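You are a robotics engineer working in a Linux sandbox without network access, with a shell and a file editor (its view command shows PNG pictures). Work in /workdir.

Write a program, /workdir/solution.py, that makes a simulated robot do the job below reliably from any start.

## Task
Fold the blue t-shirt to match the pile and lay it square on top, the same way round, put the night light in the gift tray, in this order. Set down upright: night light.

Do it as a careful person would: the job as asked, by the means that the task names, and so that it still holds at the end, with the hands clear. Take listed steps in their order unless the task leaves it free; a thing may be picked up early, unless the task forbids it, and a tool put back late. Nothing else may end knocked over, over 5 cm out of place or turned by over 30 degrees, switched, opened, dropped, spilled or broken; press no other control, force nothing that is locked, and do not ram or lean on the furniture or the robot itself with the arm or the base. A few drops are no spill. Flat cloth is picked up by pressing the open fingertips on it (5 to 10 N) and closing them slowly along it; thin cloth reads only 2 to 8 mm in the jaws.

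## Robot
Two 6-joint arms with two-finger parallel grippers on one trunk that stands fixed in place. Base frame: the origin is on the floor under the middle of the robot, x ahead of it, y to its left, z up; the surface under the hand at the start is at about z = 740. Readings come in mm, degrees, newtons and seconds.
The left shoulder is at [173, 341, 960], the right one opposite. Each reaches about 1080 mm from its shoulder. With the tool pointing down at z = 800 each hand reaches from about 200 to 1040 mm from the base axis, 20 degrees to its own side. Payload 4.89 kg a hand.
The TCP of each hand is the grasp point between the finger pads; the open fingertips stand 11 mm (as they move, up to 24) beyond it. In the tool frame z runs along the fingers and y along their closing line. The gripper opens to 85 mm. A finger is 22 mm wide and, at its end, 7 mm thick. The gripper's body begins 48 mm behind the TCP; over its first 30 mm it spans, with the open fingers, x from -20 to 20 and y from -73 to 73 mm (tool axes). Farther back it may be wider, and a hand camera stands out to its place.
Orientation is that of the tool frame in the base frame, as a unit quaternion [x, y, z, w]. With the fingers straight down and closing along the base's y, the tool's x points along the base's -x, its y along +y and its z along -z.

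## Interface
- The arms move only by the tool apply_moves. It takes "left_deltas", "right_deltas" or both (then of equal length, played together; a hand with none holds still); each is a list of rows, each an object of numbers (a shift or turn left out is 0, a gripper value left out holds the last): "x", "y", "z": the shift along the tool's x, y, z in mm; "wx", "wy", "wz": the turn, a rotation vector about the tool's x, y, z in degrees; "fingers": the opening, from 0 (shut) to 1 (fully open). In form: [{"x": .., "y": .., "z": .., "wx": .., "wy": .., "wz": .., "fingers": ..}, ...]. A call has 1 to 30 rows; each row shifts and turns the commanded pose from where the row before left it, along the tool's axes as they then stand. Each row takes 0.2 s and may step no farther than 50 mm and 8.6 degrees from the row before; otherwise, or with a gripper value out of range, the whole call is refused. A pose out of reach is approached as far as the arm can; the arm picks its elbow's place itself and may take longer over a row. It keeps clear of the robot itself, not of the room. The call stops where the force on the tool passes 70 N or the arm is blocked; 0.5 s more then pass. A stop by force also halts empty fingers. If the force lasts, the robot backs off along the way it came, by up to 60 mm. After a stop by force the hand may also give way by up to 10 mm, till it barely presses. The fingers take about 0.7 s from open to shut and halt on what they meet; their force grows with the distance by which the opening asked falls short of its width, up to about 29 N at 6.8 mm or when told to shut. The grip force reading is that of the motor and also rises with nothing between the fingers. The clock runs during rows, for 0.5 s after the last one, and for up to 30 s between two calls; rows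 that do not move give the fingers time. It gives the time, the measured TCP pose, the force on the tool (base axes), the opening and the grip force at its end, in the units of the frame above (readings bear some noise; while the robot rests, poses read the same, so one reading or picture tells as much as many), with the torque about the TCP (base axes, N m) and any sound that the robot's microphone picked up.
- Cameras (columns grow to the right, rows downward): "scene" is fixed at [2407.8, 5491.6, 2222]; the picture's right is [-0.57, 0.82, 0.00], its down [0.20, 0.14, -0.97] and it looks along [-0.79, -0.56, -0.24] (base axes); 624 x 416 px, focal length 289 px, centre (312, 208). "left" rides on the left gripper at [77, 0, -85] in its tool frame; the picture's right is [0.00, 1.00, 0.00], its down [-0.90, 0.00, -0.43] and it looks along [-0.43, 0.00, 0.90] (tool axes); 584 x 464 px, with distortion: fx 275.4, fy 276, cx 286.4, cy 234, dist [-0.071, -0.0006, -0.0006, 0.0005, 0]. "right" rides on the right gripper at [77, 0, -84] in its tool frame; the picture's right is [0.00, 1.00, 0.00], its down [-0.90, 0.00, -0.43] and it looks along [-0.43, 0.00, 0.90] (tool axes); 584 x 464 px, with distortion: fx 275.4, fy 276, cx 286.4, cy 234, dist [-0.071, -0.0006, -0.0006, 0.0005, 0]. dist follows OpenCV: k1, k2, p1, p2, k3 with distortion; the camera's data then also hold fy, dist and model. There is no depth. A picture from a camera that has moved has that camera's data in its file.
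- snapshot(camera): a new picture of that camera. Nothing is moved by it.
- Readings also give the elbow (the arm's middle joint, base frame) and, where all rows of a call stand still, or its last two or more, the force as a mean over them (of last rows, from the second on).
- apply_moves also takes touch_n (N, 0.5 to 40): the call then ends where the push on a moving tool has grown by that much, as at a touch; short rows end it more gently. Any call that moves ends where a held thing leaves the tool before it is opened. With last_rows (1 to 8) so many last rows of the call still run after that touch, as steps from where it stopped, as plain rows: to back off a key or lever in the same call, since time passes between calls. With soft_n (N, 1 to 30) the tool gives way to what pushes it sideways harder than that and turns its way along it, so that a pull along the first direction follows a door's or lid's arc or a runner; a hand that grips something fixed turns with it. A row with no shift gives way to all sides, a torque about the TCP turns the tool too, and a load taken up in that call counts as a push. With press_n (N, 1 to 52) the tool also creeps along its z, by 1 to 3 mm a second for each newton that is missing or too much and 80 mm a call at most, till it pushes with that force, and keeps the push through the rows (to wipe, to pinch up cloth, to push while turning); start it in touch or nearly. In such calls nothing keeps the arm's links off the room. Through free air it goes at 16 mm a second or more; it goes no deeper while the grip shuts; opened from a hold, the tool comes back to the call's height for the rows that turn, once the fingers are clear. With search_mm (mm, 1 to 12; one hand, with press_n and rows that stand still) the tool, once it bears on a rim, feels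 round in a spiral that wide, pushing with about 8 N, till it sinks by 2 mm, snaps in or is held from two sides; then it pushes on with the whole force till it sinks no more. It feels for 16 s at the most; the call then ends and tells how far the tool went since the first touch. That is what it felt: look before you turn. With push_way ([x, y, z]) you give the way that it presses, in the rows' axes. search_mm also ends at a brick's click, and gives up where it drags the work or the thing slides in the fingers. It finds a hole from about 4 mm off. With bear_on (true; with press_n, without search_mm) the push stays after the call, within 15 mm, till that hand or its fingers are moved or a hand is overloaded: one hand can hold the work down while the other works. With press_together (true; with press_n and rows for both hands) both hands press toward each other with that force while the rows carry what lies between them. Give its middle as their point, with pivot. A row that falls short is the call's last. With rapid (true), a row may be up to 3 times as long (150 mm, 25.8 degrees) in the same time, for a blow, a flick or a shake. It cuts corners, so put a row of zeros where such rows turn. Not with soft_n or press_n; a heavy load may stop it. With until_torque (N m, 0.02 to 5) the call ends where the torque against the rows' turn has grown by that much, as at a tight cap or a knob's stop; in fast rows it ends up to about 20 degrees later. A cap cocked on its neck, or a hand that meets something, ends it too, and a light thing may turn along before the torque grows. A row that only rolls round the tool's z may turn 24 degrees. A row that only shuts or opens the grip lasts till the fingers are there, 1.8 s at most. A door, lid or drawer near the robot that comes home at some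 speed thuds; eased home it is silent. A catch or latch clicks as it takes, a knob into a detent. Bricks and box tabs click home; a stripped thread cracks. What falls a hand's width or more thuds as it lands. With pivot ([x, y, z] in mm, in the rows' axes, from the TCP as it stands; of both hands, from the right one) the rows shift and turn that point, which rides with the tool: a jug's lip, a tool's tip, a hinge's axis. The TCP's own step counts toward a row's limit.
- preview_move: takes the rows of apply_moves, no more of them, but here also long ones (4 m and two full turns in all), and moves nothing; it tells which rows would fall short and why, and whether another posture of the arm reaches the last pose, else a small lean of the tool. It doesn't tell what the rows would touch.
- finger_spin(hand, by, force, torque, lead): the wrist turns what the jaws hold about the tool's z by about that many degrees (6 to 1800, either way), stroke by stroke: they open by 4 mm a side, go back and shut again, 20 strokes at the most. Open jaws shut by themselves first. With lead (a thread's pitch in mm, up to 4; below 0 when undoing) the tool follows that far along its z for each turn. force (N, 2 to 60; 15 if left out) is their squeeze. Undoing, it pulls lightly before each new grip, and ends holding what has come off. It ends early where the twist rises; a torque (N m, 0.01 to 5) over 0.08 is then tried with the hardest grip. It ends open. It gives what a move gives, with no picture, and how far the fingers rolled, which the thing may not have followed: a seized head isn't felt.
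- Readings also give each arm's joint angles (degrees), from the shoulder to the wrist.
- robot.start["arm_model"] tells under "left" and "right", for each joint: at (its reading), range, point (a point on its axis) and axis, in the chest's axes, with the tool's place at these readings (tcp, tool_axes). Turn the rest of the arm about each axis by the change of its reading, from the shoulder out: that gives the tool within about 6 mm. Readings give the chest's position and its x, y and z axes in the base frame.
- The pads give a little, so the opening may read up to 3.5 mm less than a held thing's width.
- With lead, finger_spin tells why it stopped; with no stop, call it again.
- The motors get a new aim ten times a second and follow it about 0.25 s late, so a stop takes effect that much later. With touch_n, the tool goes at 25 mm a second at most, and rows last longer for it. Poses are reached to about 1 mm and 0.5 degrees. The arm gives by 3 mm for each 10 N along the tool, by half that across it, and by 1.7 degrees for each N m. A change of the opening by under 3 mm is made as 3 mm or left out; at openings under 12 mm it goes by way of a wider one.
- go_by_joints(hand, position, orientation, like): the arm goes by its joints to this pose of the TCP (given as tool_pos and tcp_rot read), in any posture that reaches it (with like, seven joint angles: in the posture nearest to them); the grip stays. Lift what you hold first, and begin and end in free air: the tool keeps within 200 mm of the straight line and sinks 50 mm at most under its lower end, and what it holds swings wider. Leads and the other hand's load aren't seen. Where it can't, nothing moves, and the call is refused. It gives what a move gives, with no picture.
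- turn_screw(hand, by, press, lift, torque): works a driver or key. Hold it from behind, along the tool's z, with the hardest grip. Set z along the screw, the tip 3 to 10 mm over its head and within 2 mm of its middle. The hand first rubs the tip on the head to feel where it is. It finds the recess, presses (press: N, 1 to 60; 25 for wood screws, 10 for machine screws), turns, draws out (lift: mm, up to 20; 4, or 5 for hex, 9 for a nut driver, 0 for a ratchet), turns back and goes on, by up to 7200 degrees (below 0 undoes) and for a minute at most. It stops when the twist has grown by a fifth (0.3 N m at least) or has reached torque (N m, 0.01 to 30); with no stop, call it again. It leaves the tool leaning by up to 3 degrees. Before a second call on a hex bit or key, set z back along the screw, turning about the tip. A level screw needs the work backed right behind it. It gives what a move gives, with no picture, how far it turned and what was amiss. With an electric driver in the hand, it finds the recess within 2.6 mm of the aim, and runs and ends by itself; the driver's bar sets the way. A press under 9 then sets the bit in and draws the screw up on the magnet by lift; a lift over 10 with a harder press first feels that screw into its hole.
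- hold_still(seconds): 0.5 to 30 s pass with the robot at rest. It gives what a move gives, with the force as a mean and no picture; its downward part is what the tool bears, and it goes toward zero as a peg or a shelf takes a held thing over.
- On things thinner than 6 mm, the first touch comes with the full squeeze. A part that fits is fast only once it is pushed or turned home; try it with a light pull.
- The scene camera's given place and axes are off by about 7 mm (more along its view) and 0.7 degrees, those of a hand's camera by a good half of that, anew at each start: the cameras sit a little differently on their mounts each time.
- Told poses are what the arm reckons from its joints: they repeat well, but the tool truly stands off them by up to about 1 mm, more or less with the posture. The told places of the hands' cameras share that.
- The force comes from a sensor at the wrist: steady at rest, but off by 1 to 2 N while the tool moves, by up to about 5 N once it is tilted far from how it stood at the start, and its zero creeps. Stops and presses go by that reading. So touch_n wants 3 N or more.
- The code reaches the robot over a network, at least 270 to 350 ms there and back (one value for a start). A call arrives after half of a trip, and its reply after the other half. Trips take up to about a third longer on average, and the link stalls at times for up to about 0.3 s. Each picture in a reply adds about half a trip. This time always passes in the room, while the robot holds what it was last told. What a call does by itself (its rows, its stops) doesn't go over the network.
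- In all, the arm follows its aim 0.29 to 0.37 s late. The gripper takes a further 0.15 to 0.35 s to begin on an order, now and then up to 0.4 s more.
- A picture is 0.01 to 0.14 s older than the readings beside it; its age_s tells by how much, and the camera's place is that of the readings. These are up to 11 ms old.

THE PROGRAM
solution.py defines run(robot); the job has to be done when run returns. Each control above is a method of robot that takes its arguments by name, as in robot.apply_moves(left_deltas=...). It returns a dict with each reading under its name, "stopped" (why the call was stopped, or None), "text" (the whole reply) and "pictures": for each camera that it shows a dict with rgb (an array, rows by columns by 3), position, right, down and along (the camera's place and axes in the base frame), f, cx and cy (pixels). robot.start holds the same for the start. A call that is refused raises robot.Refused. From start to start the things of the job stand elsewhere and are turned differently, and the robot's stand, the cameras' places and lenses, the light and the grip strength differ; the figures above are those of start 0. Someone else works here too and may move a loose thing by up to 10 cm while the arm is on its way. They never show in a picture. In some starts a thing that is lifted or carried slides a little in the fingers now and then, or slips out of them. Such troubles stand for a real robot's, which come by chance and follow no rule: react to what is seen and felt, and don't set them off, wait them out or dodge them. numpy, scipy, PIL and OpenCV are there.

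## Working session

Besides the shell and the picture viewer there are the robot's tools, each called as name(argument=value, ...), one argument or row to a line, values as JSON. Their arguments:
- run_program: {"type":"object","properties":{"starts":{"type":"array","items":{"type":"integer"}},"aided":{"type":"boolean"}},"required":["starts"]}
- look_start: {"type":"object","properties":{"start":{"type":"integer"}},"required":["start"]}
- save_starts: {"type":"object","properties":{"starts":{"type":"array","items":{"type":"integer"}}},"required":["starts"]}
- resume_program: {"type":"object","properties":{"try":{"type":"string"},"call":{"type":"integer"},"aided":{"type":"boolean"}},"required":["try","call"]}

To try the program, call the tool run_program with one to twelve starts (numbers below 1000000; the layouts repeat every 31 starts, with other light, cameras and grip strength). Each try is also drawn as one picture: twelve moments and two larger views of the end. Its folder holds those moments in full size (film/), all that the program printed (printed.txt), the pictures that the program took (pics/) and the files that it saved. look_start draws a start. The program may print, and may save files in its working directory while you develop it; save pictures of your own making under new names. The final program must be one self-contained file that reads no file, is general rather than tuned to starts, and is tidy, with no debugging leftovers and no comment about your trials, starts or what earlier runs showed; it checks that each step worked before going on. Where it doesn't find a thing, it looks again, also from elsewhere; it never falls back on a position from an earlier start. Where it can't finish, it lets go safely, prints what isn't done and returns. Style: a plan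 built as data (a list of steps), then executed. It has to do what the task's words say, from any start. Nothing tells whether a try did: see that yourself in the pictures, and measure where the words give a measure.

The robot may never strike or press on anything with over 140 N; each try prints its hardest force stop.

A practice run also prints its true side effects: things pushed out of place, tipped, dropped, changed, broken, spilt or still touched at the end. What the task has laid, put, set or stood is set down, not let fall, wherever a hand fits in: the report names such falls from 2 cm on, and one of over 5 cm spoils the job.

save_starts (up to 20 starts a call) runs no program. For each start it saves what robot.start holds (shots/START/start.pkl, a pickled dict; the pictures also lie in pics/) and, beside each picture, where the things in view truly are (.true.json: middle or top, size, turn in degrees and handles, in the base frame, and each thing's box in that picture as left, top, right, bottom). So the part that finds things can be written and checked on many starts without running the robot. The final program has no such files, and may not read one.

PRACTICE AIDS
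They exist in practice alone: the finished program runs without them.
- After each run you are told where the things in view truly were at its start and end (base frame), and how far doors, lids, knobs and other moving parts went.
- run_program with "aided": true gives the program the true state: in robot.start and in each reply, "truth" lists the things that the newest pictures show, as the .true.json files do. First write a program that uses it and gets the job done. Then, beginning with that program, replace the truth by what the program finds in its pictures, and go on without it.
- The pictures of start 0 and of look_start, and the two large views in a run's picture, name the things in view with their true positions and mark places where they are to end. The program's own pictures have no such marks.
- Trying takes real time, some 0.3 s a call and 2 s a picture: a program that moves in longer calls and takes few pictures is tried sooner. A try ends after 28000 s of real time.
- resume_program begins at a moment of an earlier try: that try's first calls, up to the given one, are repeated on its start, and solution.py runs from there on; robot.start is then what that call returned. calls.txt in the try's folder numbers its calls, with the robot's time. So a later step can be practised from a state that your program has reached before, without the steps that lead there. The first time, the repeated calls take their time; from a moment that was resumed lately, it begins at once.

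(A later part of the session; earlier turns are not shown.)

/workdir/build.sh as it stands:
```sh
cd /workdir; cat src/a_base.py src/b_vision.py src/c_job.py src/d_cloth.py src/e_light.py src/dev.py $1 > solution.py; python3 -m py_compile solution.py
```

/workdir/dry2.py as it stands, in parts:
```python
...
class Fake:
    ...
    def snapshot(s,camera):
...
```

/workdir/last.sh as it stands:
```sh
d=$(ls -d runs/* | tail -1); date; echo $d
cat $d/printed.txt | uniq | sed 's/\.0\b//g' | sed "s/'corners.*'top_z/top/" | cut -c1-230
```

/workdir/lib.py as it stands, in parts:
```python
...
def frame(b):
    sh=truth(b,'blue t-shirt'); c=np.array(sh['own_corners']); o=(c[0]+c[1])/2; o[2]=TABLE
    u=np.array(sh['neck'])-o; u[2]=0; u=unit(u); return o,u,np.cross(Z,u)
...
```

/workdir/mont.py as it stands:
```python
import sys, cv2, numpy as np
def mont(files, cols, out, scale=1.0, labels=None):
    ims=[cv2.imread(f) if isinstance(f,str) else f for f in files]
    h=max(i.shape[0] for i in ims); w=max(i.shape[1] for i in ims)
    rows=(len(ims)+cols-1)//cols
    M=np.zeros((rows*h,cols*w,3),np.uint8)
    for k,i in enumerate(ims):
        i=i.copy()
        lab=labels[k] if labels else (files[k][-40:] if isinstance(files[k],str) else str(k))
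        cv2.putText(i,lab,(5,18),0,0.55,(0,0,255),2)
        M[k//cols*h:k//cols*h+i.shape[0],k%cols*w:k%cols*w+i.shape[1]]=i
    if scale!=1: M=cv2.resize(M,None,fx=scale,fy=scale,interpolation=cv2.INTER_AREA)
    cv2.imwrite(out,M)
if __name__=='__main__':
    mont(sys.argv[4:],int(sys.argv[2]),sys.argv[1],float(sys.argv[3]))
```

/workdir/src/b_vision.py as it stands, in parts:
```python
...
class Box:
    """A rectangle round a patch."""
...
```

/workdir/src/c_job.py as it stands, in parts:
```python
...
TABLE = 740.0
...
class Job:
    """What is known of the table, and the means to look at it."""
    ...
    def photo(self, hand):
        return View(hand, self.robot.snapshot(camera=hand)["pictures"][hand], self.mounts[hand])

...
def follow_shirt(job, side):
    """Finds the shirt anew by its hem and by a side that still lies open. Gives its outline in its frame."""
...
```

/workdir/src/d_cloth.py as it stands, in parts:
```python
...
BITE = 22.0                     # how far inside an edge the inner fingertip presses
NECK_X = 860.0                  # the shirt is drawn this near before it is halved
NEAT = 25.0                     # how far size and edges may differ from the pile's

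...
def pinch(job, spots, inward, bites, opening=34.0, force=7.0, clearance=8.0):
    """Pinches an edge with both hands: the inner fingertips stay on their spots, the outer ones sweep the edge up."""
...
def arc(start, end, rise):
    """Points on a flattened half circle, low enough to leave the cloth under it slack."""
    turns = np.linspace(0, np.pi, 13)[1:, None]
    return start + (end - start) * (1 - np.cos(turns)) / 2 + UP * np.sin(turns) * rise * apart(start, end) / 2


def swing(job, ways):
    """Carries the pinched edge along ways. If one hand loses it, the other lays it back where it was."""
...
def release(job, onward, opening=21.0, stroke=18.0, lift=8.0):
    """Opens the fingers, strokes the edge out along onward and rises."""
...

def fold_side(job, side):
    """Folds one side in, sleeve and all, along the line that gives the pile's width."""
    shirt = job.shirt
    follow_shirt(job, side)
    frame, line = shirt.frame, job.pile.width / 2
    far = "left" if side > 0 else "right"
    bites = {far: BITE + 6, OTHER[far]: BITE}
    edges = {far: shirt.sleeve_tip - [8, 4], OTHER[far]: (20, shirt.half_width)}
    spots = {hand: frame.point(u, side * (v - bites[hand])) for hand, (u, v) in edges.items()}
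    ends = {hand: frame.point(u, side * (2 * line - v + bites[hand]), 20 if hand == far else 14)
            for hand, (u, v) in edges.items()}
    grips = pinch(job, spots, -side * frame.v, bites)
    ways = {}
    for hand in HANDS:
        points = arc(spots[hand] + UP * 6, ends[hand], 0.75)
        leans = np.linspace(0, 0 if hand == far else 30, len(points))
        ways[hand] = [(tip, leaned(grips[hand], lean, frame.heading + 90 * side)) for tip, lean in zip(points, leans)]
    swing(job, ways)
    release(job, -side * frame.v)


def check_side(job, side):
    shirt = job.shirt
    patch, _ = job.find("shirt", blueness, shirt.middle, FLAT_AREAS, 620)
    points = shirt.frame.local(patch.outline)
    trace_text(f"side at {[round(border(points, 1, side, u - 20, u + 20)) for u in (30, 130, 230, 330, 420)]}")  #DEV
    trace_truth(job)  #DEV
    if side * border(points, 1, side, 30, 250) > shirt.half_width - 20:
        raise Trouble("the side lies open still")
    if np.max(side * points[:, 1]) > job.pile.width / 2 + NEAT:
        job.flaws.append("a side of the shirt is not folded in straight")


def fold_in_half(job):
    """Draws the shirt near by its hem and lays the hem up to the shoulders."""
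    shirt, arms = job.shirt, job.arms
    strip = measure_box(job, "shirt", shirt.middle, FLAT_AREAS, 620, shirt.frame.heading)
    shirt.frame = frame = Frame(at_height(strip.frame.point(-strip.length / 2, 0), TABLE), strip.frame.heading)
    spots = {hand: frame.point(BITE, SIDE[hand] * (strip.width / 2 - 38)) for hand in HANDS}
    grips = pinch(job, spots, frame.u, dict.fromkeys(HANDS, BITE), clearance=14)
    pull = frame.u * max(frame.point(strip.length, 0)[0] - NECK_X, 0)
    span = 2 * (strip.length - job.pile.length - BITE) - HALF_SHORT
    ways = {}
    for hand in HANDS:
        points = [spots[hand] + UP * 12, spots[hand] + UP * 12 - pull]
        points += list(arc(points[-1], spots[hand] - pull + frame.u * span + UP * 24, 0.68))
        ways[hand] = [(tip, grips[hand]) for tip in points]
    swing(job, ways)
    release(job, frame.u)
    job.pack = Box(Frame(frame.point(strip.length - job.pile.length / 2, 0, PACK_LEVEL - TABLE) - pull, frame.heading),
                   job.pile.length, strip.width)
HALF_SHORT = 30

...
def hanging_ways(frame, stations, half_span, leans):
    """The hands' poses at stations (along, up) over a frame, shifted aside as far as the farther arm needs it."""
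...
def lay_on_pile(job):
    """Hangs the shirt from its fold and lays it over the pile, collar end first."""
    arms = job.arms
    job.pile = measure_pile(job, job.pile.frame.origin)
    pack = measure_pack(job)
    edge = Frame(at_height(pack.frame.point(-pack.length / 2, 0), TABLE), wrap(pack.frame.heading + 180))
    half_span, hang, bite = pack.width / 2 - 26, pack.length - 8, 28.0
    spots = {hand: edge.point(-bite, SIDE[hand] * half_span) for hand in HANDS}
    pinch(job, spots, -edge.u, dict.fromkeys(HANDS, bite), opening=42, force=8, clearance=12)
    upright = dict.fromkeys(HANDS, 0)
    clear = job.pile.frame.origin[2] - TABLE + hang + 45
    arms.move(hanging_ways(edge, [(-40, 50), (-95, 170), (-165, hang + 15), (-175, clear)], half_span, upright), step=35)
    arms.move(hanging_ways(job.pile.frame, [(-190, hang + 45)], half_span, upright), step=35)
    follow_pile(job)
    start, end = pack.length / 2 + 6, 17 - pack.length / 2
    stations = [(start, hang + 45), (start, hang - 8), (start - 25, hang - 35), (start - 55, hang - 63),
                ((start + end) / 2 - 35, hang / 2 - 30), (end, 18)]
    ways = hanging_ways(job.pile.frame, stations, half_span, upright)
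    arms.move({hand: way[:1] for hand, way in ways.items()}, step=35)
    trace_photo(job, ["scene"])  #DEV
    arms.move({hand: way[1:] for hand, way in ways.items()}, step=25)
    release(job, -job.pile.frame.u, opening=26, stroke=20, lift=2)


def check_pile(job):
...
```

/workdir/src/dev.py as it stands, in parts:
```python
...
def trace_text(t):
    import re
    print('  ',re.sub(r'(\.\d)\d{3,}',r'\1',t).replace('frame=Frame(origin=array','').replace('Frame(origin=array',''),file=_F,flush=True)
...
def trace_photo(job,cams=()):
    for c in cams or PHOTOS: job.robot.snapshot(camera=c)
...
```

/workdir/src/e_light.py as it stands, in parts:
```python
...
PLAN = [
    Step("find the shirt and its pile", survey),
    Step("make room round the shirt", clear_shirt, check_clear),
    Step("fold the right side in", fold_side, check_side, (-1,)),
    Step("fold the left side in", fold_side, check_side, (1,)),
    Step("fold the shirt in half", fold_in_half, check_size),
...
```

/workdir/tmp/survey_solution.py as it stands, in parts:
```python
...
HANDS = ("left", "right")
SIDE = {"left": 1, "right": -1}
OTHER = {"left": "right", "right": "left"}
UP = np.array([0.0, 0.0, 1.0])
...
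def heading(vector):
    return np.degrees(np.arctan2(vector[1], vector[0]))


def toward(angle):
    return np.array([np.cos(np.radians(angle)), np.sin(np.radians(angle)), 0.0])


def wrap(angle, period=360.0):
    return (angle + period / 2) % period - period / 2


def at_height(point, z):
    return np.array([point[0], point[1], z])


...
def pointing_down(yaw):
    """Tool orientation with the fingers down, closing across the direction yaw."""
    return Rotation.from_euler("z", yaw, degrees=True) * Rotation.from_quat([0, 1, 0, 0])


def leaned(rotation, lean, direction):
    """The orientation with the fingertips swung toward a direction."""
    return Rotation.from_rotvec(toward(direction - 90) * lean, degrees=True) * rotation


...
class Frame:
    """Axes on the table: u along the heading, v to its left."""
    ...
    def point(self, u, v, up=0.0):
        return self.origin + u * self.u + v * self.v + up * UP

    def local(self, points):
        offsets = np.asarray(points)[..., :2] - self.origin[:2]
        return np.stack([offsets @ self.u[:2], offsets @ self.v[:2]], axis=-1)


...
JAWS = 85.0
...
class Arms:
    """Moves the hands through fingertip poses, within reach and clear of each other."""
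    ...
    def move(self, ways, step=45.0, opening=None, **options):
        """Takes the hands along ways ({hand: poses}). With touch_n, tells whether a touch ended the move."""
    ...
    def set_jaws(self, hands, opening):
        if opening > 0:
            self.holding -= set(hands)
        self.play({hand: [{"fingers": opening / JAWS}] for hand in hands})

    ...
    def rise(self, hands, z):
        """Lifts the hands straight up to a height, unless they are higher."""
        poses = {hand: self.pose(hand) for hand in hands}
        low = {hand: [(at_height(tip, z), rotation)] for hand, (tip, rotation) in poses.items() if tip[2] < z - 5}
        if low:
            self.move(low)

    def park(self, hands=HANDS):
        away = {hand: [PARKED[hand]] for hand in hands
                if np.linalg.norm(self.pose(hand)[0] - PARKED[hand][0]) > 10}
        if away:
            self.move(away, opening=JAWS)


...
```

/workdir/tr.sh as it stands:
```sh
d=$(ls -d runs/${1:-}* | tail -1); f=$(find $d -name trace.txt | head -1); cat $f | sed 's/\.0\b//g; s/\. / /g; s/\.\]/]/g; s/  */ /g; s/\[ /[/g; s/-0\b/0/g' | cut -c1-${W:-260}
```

View /workdir/runs/014_start5/film.png

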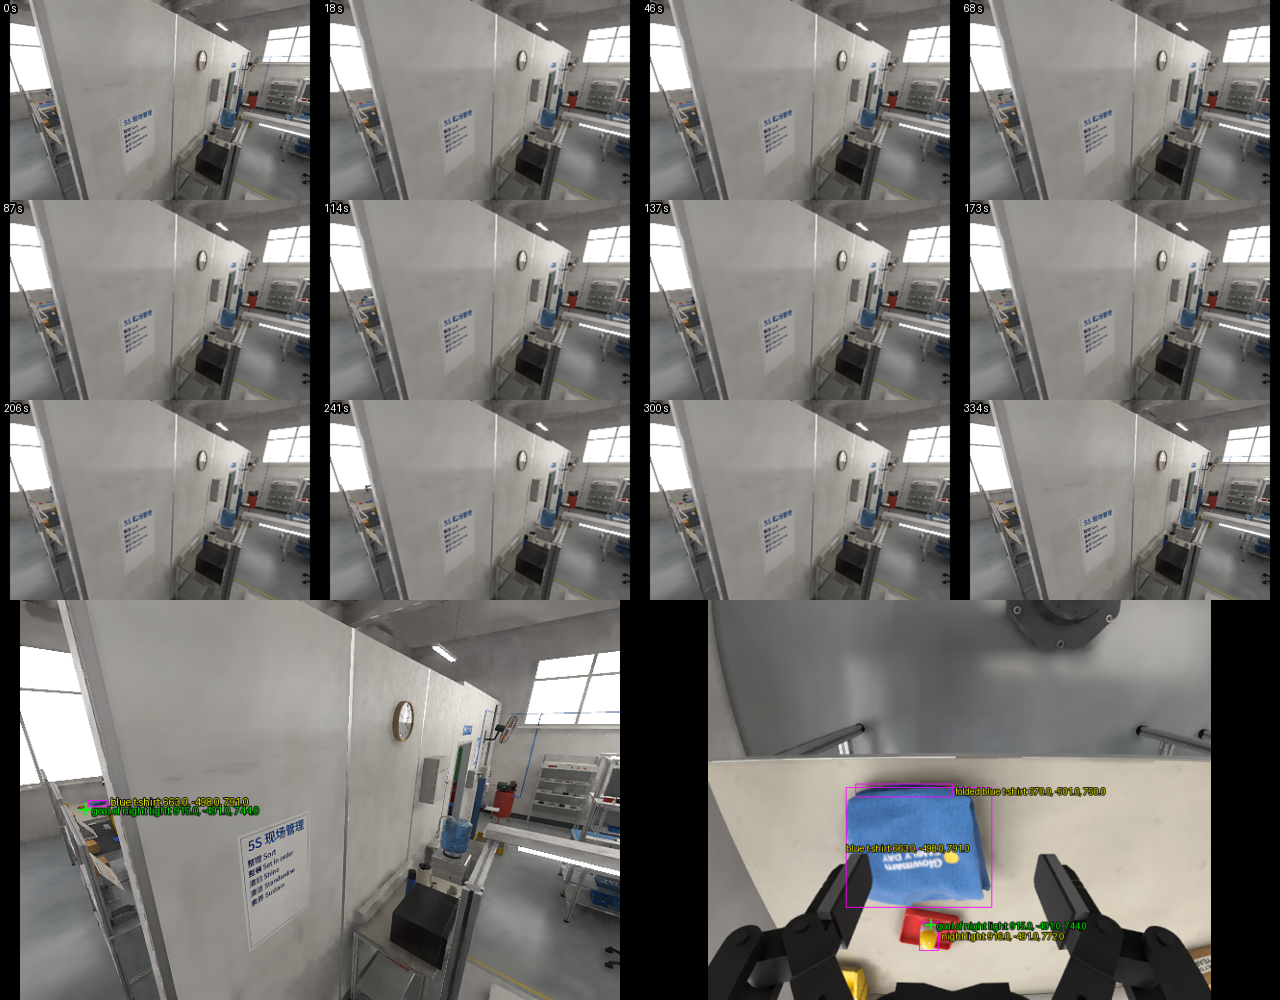

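```bash
cd /workdir; ls runs/014_start5/pics/*.png | xargs -n1 basename | tr '\n' ' '; cat > pick.py <<'E'
import sys,glob
from mont import mont
d=sorted(glob.glob('runs/%s*'%sys.argv[1]))[-1]
fs=[glob.glob(f'{d}/pics/{int(n):03d}_*.png')[0] for n in sys.argv[3:]]
mont(fs,int(sys.argv[2]),'tmp/m1.png',1 if int(sys.argv[2])<4 else .8,labels=[f.split('/')[-1] for f in fs])
E
```

```text
000_left.png 000_right.png 000_scene.png 002_left.png 003_right.png 007_left.png 010_left.png 014_right.png 017_right.png 020_right.png 022_right.png 025_right.png 027_left.png 028_right.png 032_left.png 034_left.png 038_right.png 043_left.png 044_right.png 056_right.png 059_right.png 063_left.png 064_right.png 076_right.png 078_right.png 082_left.png 083_right.png 095_right.png 097_right.png 105_right.png 107_right.png 109_right.png 112_right.png 115_left.png 116_right.png 124_right.png 126_scene.png 133_right.png 135_left.png 136_right.png 138_left.png 139_right.png 143_right.png 146_left.png 149_left.png 151_left.png 161_left.png 165_right.png 168_left.png 172_right.png 174_right.png 178_right.png 185_right.png 187_right.png 189_right.png 
```

```bash
cd /workdir; python3 pick.py 014 3 56 76 82 95 105 115 124 133 178
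```

```text
(no output)
```

View /workdir/tmp/m1.png

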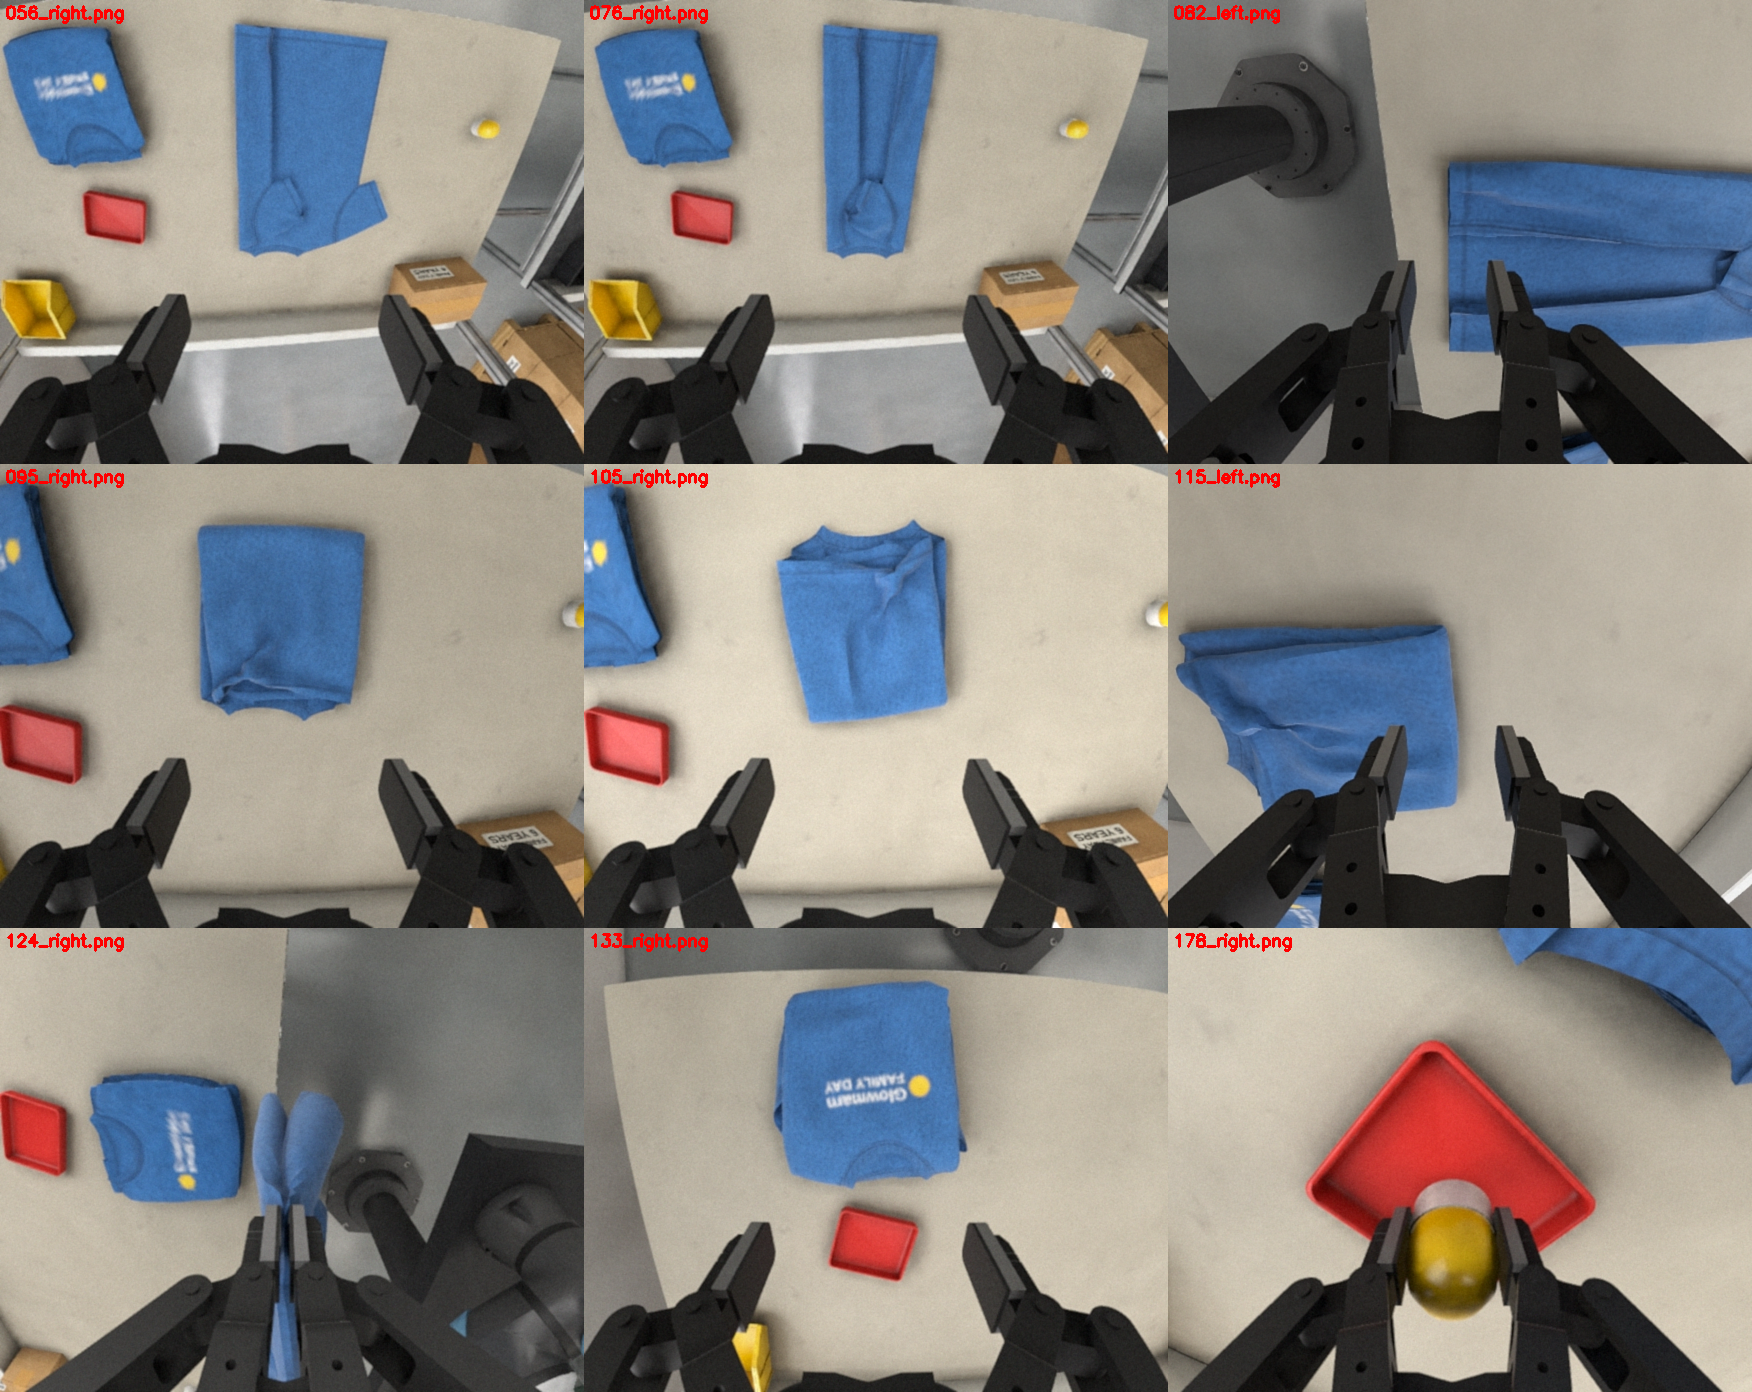

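```bash
cd /workdir; grep -n "17[3-9]\.\|18[0-9]\.. s" runs/014_start5/calls.txt | head -20; cat > x1.py <<'E'
def run(robot):
    job=Job(robot); arms=job.arms
    job.mounts={'left':np.array([-.3,-.3,0,2.9,2.6,-2.3]),'right':np.array([0,.4,-.1,-.6,-6.5,-1.2])}
    job.pile=Box(Frame(np.array([665.6,-496.2,774]),4.6),239.8,217.2)
    job.pack=pack=Box(Frame(np.array([737.2,-105.9,754]),-175.3),256.8,215)
    edge = Frame(at_height(pack.frame.point(pack.length / 2-12, 0), TABLE), wrap(pack.frame.heading + 180))
    half_span, hang, bite = pack.width / 2 - 30, pack.length - 35, 42.0
    spots = {hand: edge.point(bite, SIDE[hand] * half_span) for hand in HANDS}
    global edge_offset; edge_offset=lambda *a: 42
    pinch(job, spots, edge.u, dict.fromkeys(HANDS, bite), opening=54, force=8, clearance=12)
    trace_photo(job,HANDS)
    upright = dict.fromkeys(HANDS, 0)
    clear = job.pile.frame.origin[2] - TABLE + hang + 45
    arms.move(hanging_ways(edge, [(55, 50), (110, 160), (175, hang + 15), (185, clear)], half_span, upright), step=35)
    arms.move(hanging_ways(job.pile.frame, [(-128, hang + 45)], half_span, upright), step=35)
    trace_photo(job,HANDS)
    start, end = -122, 85
    stations = [(start, hang - 8), (start + 25, hang - 30), (start + 55, hang - 55), ((start + end) / 2 + 35, hang / 2 - 20), (end, 26)]
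    arms.move(hanging_ways(job.pile.frame, stations, half_span, upright), step=25)
    trace_photo(job,HANDS)
    arms.set_jaws(HANDS,30)
    arms.rise(HANDS,900)
    arms.park()
    check_pile(job); side_views(job,job.pile.frame.origin); print(job.flaws)
E
cat >> src/dev.py <<'E'
def side_views(job,c,hand='right'):
    for yaw,back in ((-90,1),(0,1)):
        rot=leaned(pointing_down(yaw),55,yaw)
        tip=at_height(c,800)-toward(yaw)*150+UP*40
        try:
            job.arms.move({hand:[(tip+UP*90,rot),(tip,rot)]},opening=JAWS); job.photo(hand); job.arms.rise([hand],950)
        except Trouble as t: trace_text(str(t))
E
bash build.sh x1.py
```

```text
80:80 173.3 s apply_moves
81:81 173.7 s snapshot
82:82 177.2 s apply_moves
83:83 177.6 s snapshot
84:84 179.7 s apply_moves
85:85 180.1 s snapshot
86:86 183.5 s apply_moves
87:87 183.9 s snapshot
88:88 187.2 s apply_moves
```

resume_program(
  try="runs/014_start5",
  call=81,
  aided=true,
)

```text
start 5: the program ran to its end; ended at 225 s after 25 calls; force stops 0; side effects: none; picture: runs/015_start5/film.png
truly, at the start (base frame, mm): blue t-shirt middle [811.0, -106.0, 742.0], its own corners (two of the hem, then the upper outer ends) [[543.0, -276.0, 742.0], [560.0, 88.0, 742.0], [950.0, 163.0, 743.0], [925.0, -386.0, 743.0]], the middle of its top edge [1035.0, -116.0, 742.0], 100% lying open; night light middle [704.0, 344.0, 768.0], turned 112.0 degrees; works tray top [915.0, -491.0, 744.0], turned -104.0 degrees; folded blue t-shirt middle [669.0, -496.0, 771.0], turned -85.0 degrees; folded blue t-shirt middle [671.0, -501.0, 750.0], turned -87.0 degrees; gift tray middle [915.0, -491.0, 751.0], turned -104.0 degrees
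truly, at the end (base frame, mm): blue t-shirt middle [639.0, -530.0, 800.0], its own corners (two of the hem, then the upper outer ends) [[764.0, -463.0, 806.0], [774.0, -540.0, 791.0], [618.0, -473.0, 809.0], [647.0, -559.0, 811.0]], the middle of its top edge [655.0, -612.0, 811.0], 28% lying open; works tray top [915.0, -491.0, 744.0], turned -104.0 degrees; folded blue t-shirt middle [669.0, -496.0, 771.0], turned -85.0 degrees; folded blue t-shirt middle [671.0, -501.0, 750.0], turned -87.0 degrees
['the shirt does not lie square on the pile', "the shirt's collar does not show where it should"]
```

```bash
cd /workdir; W=200 bash tr.sh | grep -v "park<\|look<\|rise<\|side_v"; cat > lastpics.py <<'E'
import sys,glob
from mont import mont
d=sorted(glob.glob('runs/*'))[-1] if len(sys.argv)<4 else sorted(glob.glob('runs/%s*'%sys.argv[3]))[-1]
fs=[f for f in sorted(glob.glob(d+'/pics/*.png')) if '/000_' not in f]
fs=eval('fs[%s]'%sys.argv[1]) if ',' not in sys.argv[1] else [fs[i] for i in eval(sys.argv[1])]
c=int(sys.argv[2])
mont(fs,c,'tmp/m1.png',{1:1,2:1,3:.85,4:.75,5:.62}[c],labels=[f.split('/')[-1] for f in fs])
E
python3 lastpics.py -9: 3
```

```text
 180.5 r 337 pinch<<module> | L [631 -37 859] F[0 0 0] w54.5 g0 | R [643 -192 858] F[0 0 0] w54 g0 
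 edge errors [0, 0]
 183.2 r 342 pinch<<module> | L [630 -37 752] F[0 0 0] w54.5 g0 | R [642 -192 752] F[0 1 0] w54 g0 
 185.2 r 353 pinch<<module> | L [631 -37 744] F[0 1 5] w54.5 g0 | R [643 -191 744] F[-1 0 5] w54.5 g1 {'press_n': 8} 
 187.6 r 373 pinch<<module> | L [655 -36 747] F[-3 0 9] w4.8 g21 | R [668 -189 748] F[-2 0 9] w7.1 g6 {'press_n': 8} 
 191.8 r 408 <module><_run_code | L [800 -23 1039] F[0 1 0] w4.8 g21 | R [813 -178 1038] F[0 0 -1] w4.3 g33 
 195.8 r 424 <module><_run_code | L [532 -430 1042] F[0 0 -1] w4.8 g21 | R [546 -584 1042] F[0 0 0] w4.3 g33 
 202.5 r 463 <module><_run_code | L [744 -411 800] F[-2 0 -1] w4.8 g21 | R [756 -566 801] F[-2 1 1] w4.3 g33 
 205.2 r 482 set_jaws<<module> | L [745 -411 800] F[-1 0 0] w29.5 g0 | R [756 -566 801] F[-1 0 0] w30.4 g0 
 on pile [-168 -131.2] [132.4 102.2] of 120 109
 TRUTH {'centre': [639, -530, 800], 'corners': [[789, -581, 788], [780, -404, 808], [522, -487, 809], [570, -621, 778]], 'top_z': 834, 'own_corners': [[764, -463, 806], [774, -540, 791], [618, -473, 8
 ring 0.2 0.3
 a hand fell short of its aim
```

View /workdir/tmp/m1.png

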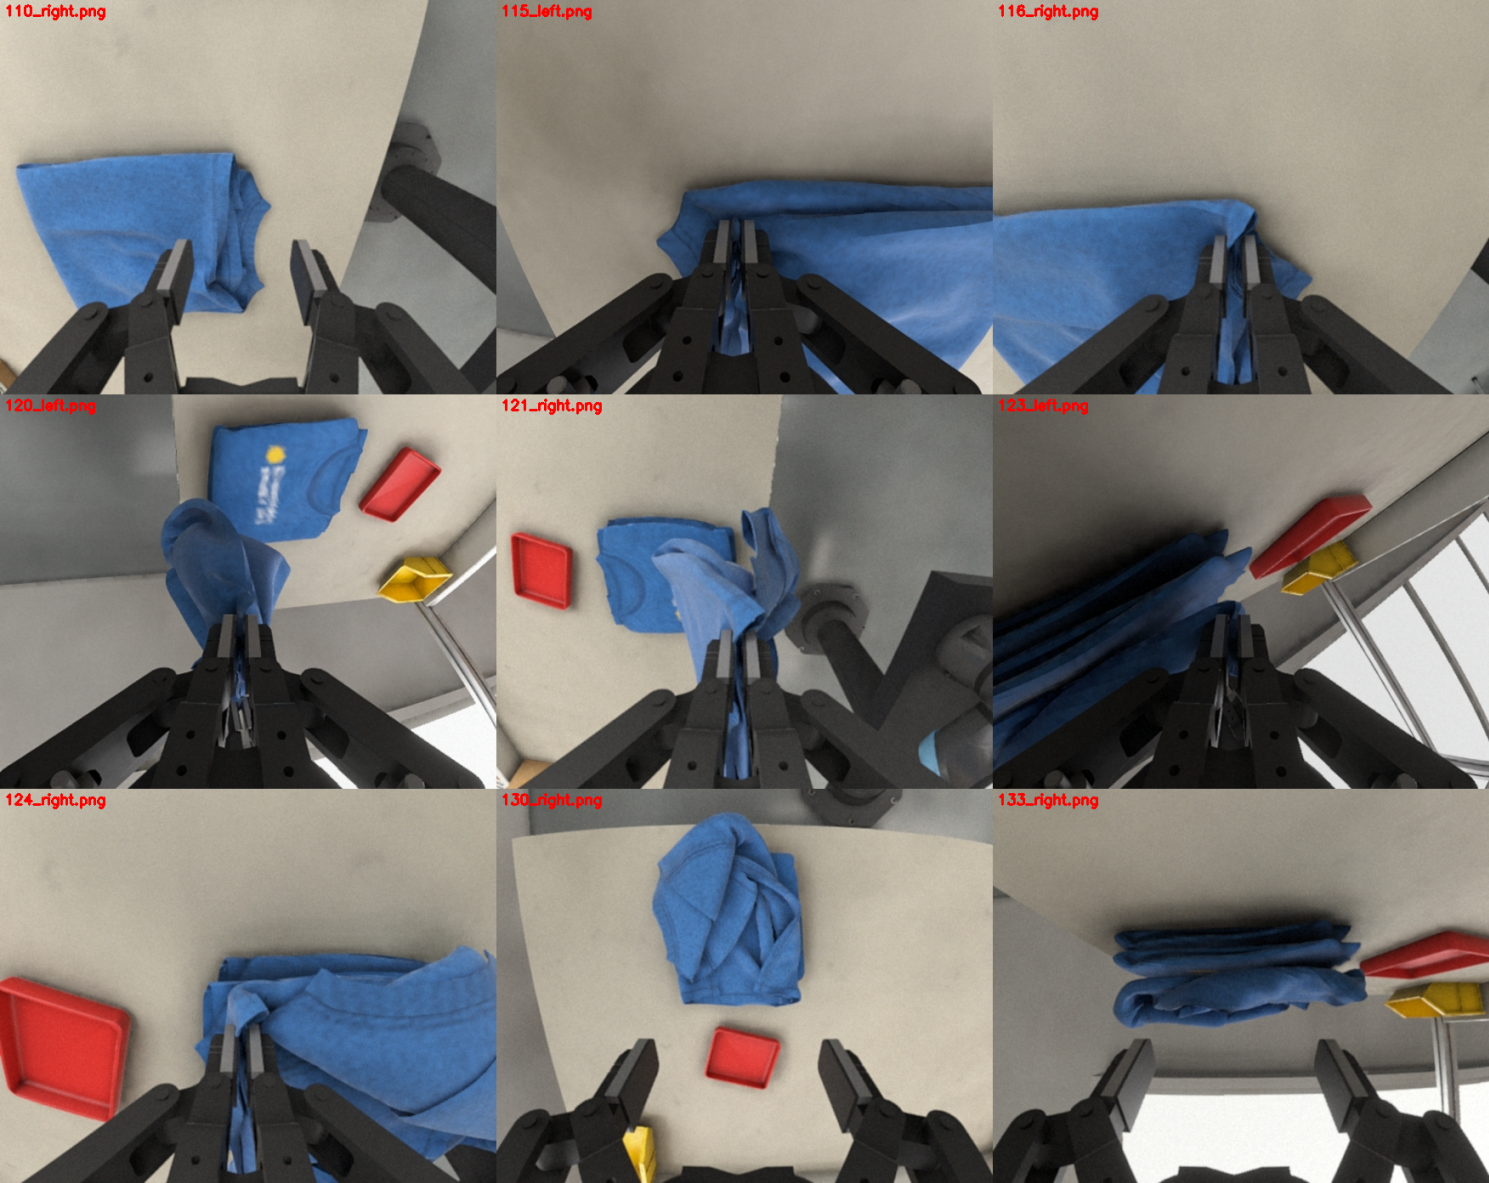

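```bash
cd /workdir; python3 - <<'E'
p='src/d_cloth.py'; s=open(p).read()
old=s[s.index('def fold_side'):s.index('def check_side')]
new='''def fold_side(job, side):
    """Folds one side in, sleeve and all, to the pile's width at the shoulders and a little narrower at the hem."""
    shirt = job.shirt
    follow_shirt(job, side)
    frame, far = shirt.frame, "left" if side > 0 else "right"
    crease = Frame(frame.point(0, side * (job.pile.width / 2 - TAPER)),
                   frame.heading + side * heading((shirt.length, TAPER)))
    bites = {far: BITE + 6, OTHER[far]: BITE}
    edges = {far: shirt.sleeve_tip - [4, 4], OTHER[far]: (20, shirt.half_width)}
    spots = {hand: frame.point(u, side * (v - bites[hand])) for hand, (u, v) in edges.items()}
    grips = pinch(job, spots, -side * frame.v, bites)
    ways = {}
    for hand in HANDS:
        end = crease.point(*crease.local(spots[hand]) * [1, -1], 20 if hand == far else 15)
        points = arc(spots[hand] + UP * 6, end, 0.75)
        leans = np.linspace(0, 0 if hand == far else 30, len(points))
        ways[hand] = [(tip, leaned(grips[hand], lean, frame.heading + 90 * side)) for tip, lean in zip(points, leans)]
    swing(job, ways)
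    release(job, -side * frame.v)


'''
s=s.replace(old,new)
s=s.replace('NEAT = 25.0 ','TAPER = 24.0                    # deep flaps at the hem stay shut while the folded shirt hangs\nNEAT = 25.0 ')
s=s.replace("spots = {hand: frame.point(BITE, SIDE[hand] * (strip.width / 2 - 38)) for hand in HANDS}","spots = {hand: frame.point(BITE, SIDE[hand] * 58) for hand in HANDS}")
s=s.replace("half_span, hang, bite = pack.width / 2 - 26,","half_span, hang, bite = pack.width / 2 - 32,")
s=s.replace("HALF_SHORT = 30","HALF_SHORT = 14")
open(p,'w').write(s)
E
cat > x2.py <<'E'
PLAN[:]=[PLAN[0]]+PLAN[2:7]
_mv=Arms.move
def _move(self,ways,**k):
    n=len(next(iter(ways.values())))
    if _inspect.stack()[1].function=='lay_on_pile' and n>1:
        for i in range(n):
            _mv(self,{h:w[i:i+1] for h,w in ways.items()},**k); self.robot.snapshot(camera='scene')
    else: return _mv(self,ways,**k)
Arms.move=_move
_cp=check_pile
def _chk(job): _cp(job); side_views(job,job.pile.frame.origin)
PLAN[-1].check=_chk
E
sed -i 's/for yaw,back in ((-90,1),(0,1)):/for yaw in (-90,):/' src/dev.py
bash build.sh x2.py; python3 dry2.py 3
```

```text
3 Done.
     gap 24 t 206 calls 78 cpu 7
```

run_program(
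  starts=[3],
  aided=true,
)

```text
start 3: the program ran to its end; ended at 242 s after 119 calls; force stops 0; side effects: none; picture: runs/016_start3/film.png
truly, at the start (base frame, mm): blue t-shirt middle [750.0, 48.0, 742.0], its own corners (two of the hem, then the upper outer ends) [[482.0, -121.0, 742.0], [500.0, 243.0, 742.0], [890.0, 316.0, 743.0], [863.0, -232.0, 743.0]], the middle of its top edge [974.0, 37.0, 742.0], 100% lying open; night light middle [707.0, 368.0, 768.0], turned 87.0 degrees; works tray top [910.0, -342.0, 744.0], turned -80.0 degrees; folded blue t-shirt middle [637.0, -393.0, 771.0], turned -101.0 degrees; folded blue t-shirt middle [633.0, -406.0, 750.0], turned -104.0 degrees
truly, at the end (base frame, mm): blue t-shirt middle [636.0, -409.0, 794.0], its own corners (two of the hem, then the upper outer ends) [[774.0, -334.0, 789.0], [719.0, -515.0, 780.0], [709.0, -410.0, 796.0], [703.0, -448.0, 799.0]], the middle of its top edge [741.0, -442.0, 783.0], 29% lying open; night light middle [707.0, 368.0, 768.0], turned 87.0 degrees; works tray top [910.0, -342.0, 744.0], turned -80.0 degrees; folded blue t-shirt middle [632.0, -392.0, 771.0], turned -101.0 degrees; folded blue t-shirt middle [629.0, -405.0, 750.0], turned -104.0 degrees
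Not done: the folded shirt measures 238 x 190 mm, those on the pile 239 x 217 mm; the shirt does not lie square on the pile
```

```bash
cd /workdir; W=300 bash tr.sh | grep "side at\|TRUTH\|Box\|on pile\|errors" | uniq | sed "s/'corners.*'top_z/top/; s/'lies_open.*'neck/neck/"; python3 - <<'E'
import glob,cv2
from mont import mont
d=sorted(glob.glob('runs/*'))[-1]
fs=[f for f in sorted(glob.glob(d+'/pics/*.png')) if '/000_' not in f]
sc=[f for f in fs if 'scene' in f]
ims=[cv2.resize(cv2.imread(f)[100:300,250:490],None,fx=1.9,fy=1.9,interpolation=cv2.INTER_CUBIC) for f in sc]
mont(ims,4,'tmp/m2.png',1)
o=[f for f in fs if 'scene' not in f]
print([f.split('/')[-1][:-4] for f in o])
E
```

```text
 pile Box(([635.4, -393.7, 775 ]), heading=-11.1), length=239.1, width=216.7)
 edge errors [1, 1]
 side at [-85, -88, -92, -94, -100]
 TRUTH {'centre': [751, 84, 744], top': 759, 'own_corners': [[499, 67, 757], [498, 239, 742], [890, 312, 742], [886, 106, 757]], neck': [970, 32, 742]}
 edge errors [2, 3]
 side at [79, 88, 93, 97, 100]
 TRUTH {'centre': [750, 48, 747], top': 764, 'own_corners': [[497, 62, 755], [502, 55, 762], [880, -20, 762], [886, 93, 757]], neck': [969, 39, 742]}
 shirt Box(([735.5, 43.5, 743 ]), heading=-1), length=494.1, width=193.7) fill 0.90
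 edge errors [0, 0]
 folded shirt Box(([748.8, 42.8, 754 ]), heading=2.2e-15), length=238.5, width=190.5) fill 0.93
 TRUTH {'centre': [740, 46, 752], top': 777, 'own_corners': [[862, 53, 744], [857, 66, 744], [771, -23, 753], [773, 94, 754]], neck': [856, 41, 742]}
 folded shirt Box(([748.8, 42.8, 754 ]), heading=2.2e-15), length=238.5, width=190.5) fill 0.93
 TRUTH {'centre': [740, 46, 752], top': 777, 'own_corners': [[862, 53, 744], [857, 66, 744], [771, -23, 753], [773, 94, 754]], neck': [856, 41, 742]}
 folded shirt Box(([752.3, 41.8, 754 ]), heading=-167.9), length=240.8, width=191.3) fill 0.92
 TRUTH {'centre': [759, 41, 751], top': 772, 'own_corners': [[642, 6, 746], [649, -4, 744], [715, 103, 754], [739, -12, 754]], neck': [645, 20, 742]}
 pile Box(([635.6, -393.3, 775 ]), heading=-11.3), length=239.1, width=216.5)
 folded shirt Box(([751.9, 42 , 754 ]), heading=-167.7), length=240.7, width=190.9) fill 0.92
 TRUTH {'centre': [759, 41, 751], top': 772, 'own_corners': [[642, 6, 746], [649, -4, 744], [715, 103, 754], [739, -12, 754]], neck': [645, 20, 742]}
 edge errors [-2, 0]
 pile again Box(([634.7, -392.8, 775 ]), heading=-10.5), length=250.4, width=223)
 on pile [-126.1 -146.8] [130.2 106.2] of 120 108
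 TRUTH {'centre': [636, -409, 794], top': 820, 'own_corners': [[774, -334, 789], [719, -515, 780], [709, -410, 796], [703, -448, 799]], neck': [741, -442, 783]}
['002_left', '003_right', '007_left', '010_left', '014_right', '017_right', '020_right', '022_right', '026_left', '029_left', '033_left', '034_right', '046_left', '049_left', '053_left', '054_right', '066_left', '068_left', '073_left', '074_right', '086_left', '088_left', '096_left', '100_right', '102_right', '106_left', '109_left', '110_right', '124_right', '141_right', '144_right']
```

View /workdir/tmp/m2.png

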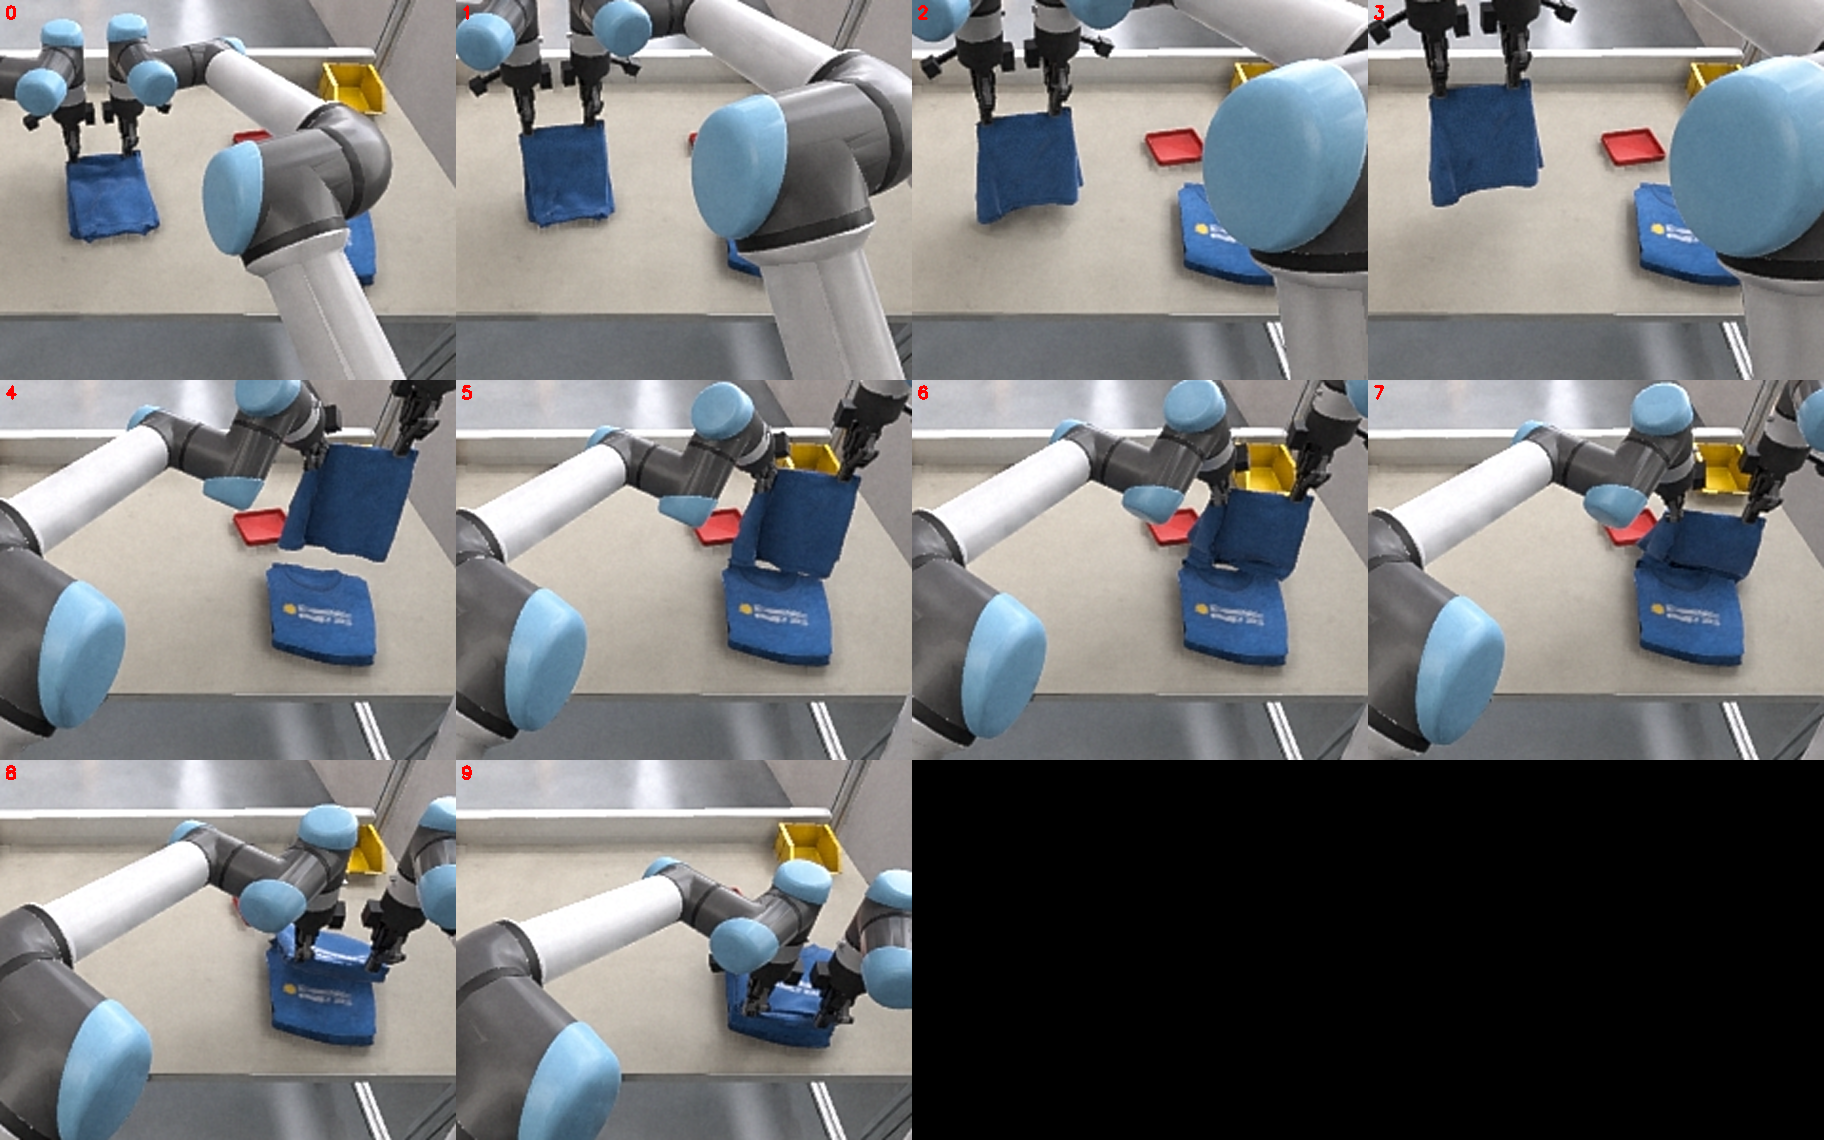

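```bash
cd /workdir; python3 pick.py 016 3 66 86 96 124 141 144
```

```text
(no output)
```

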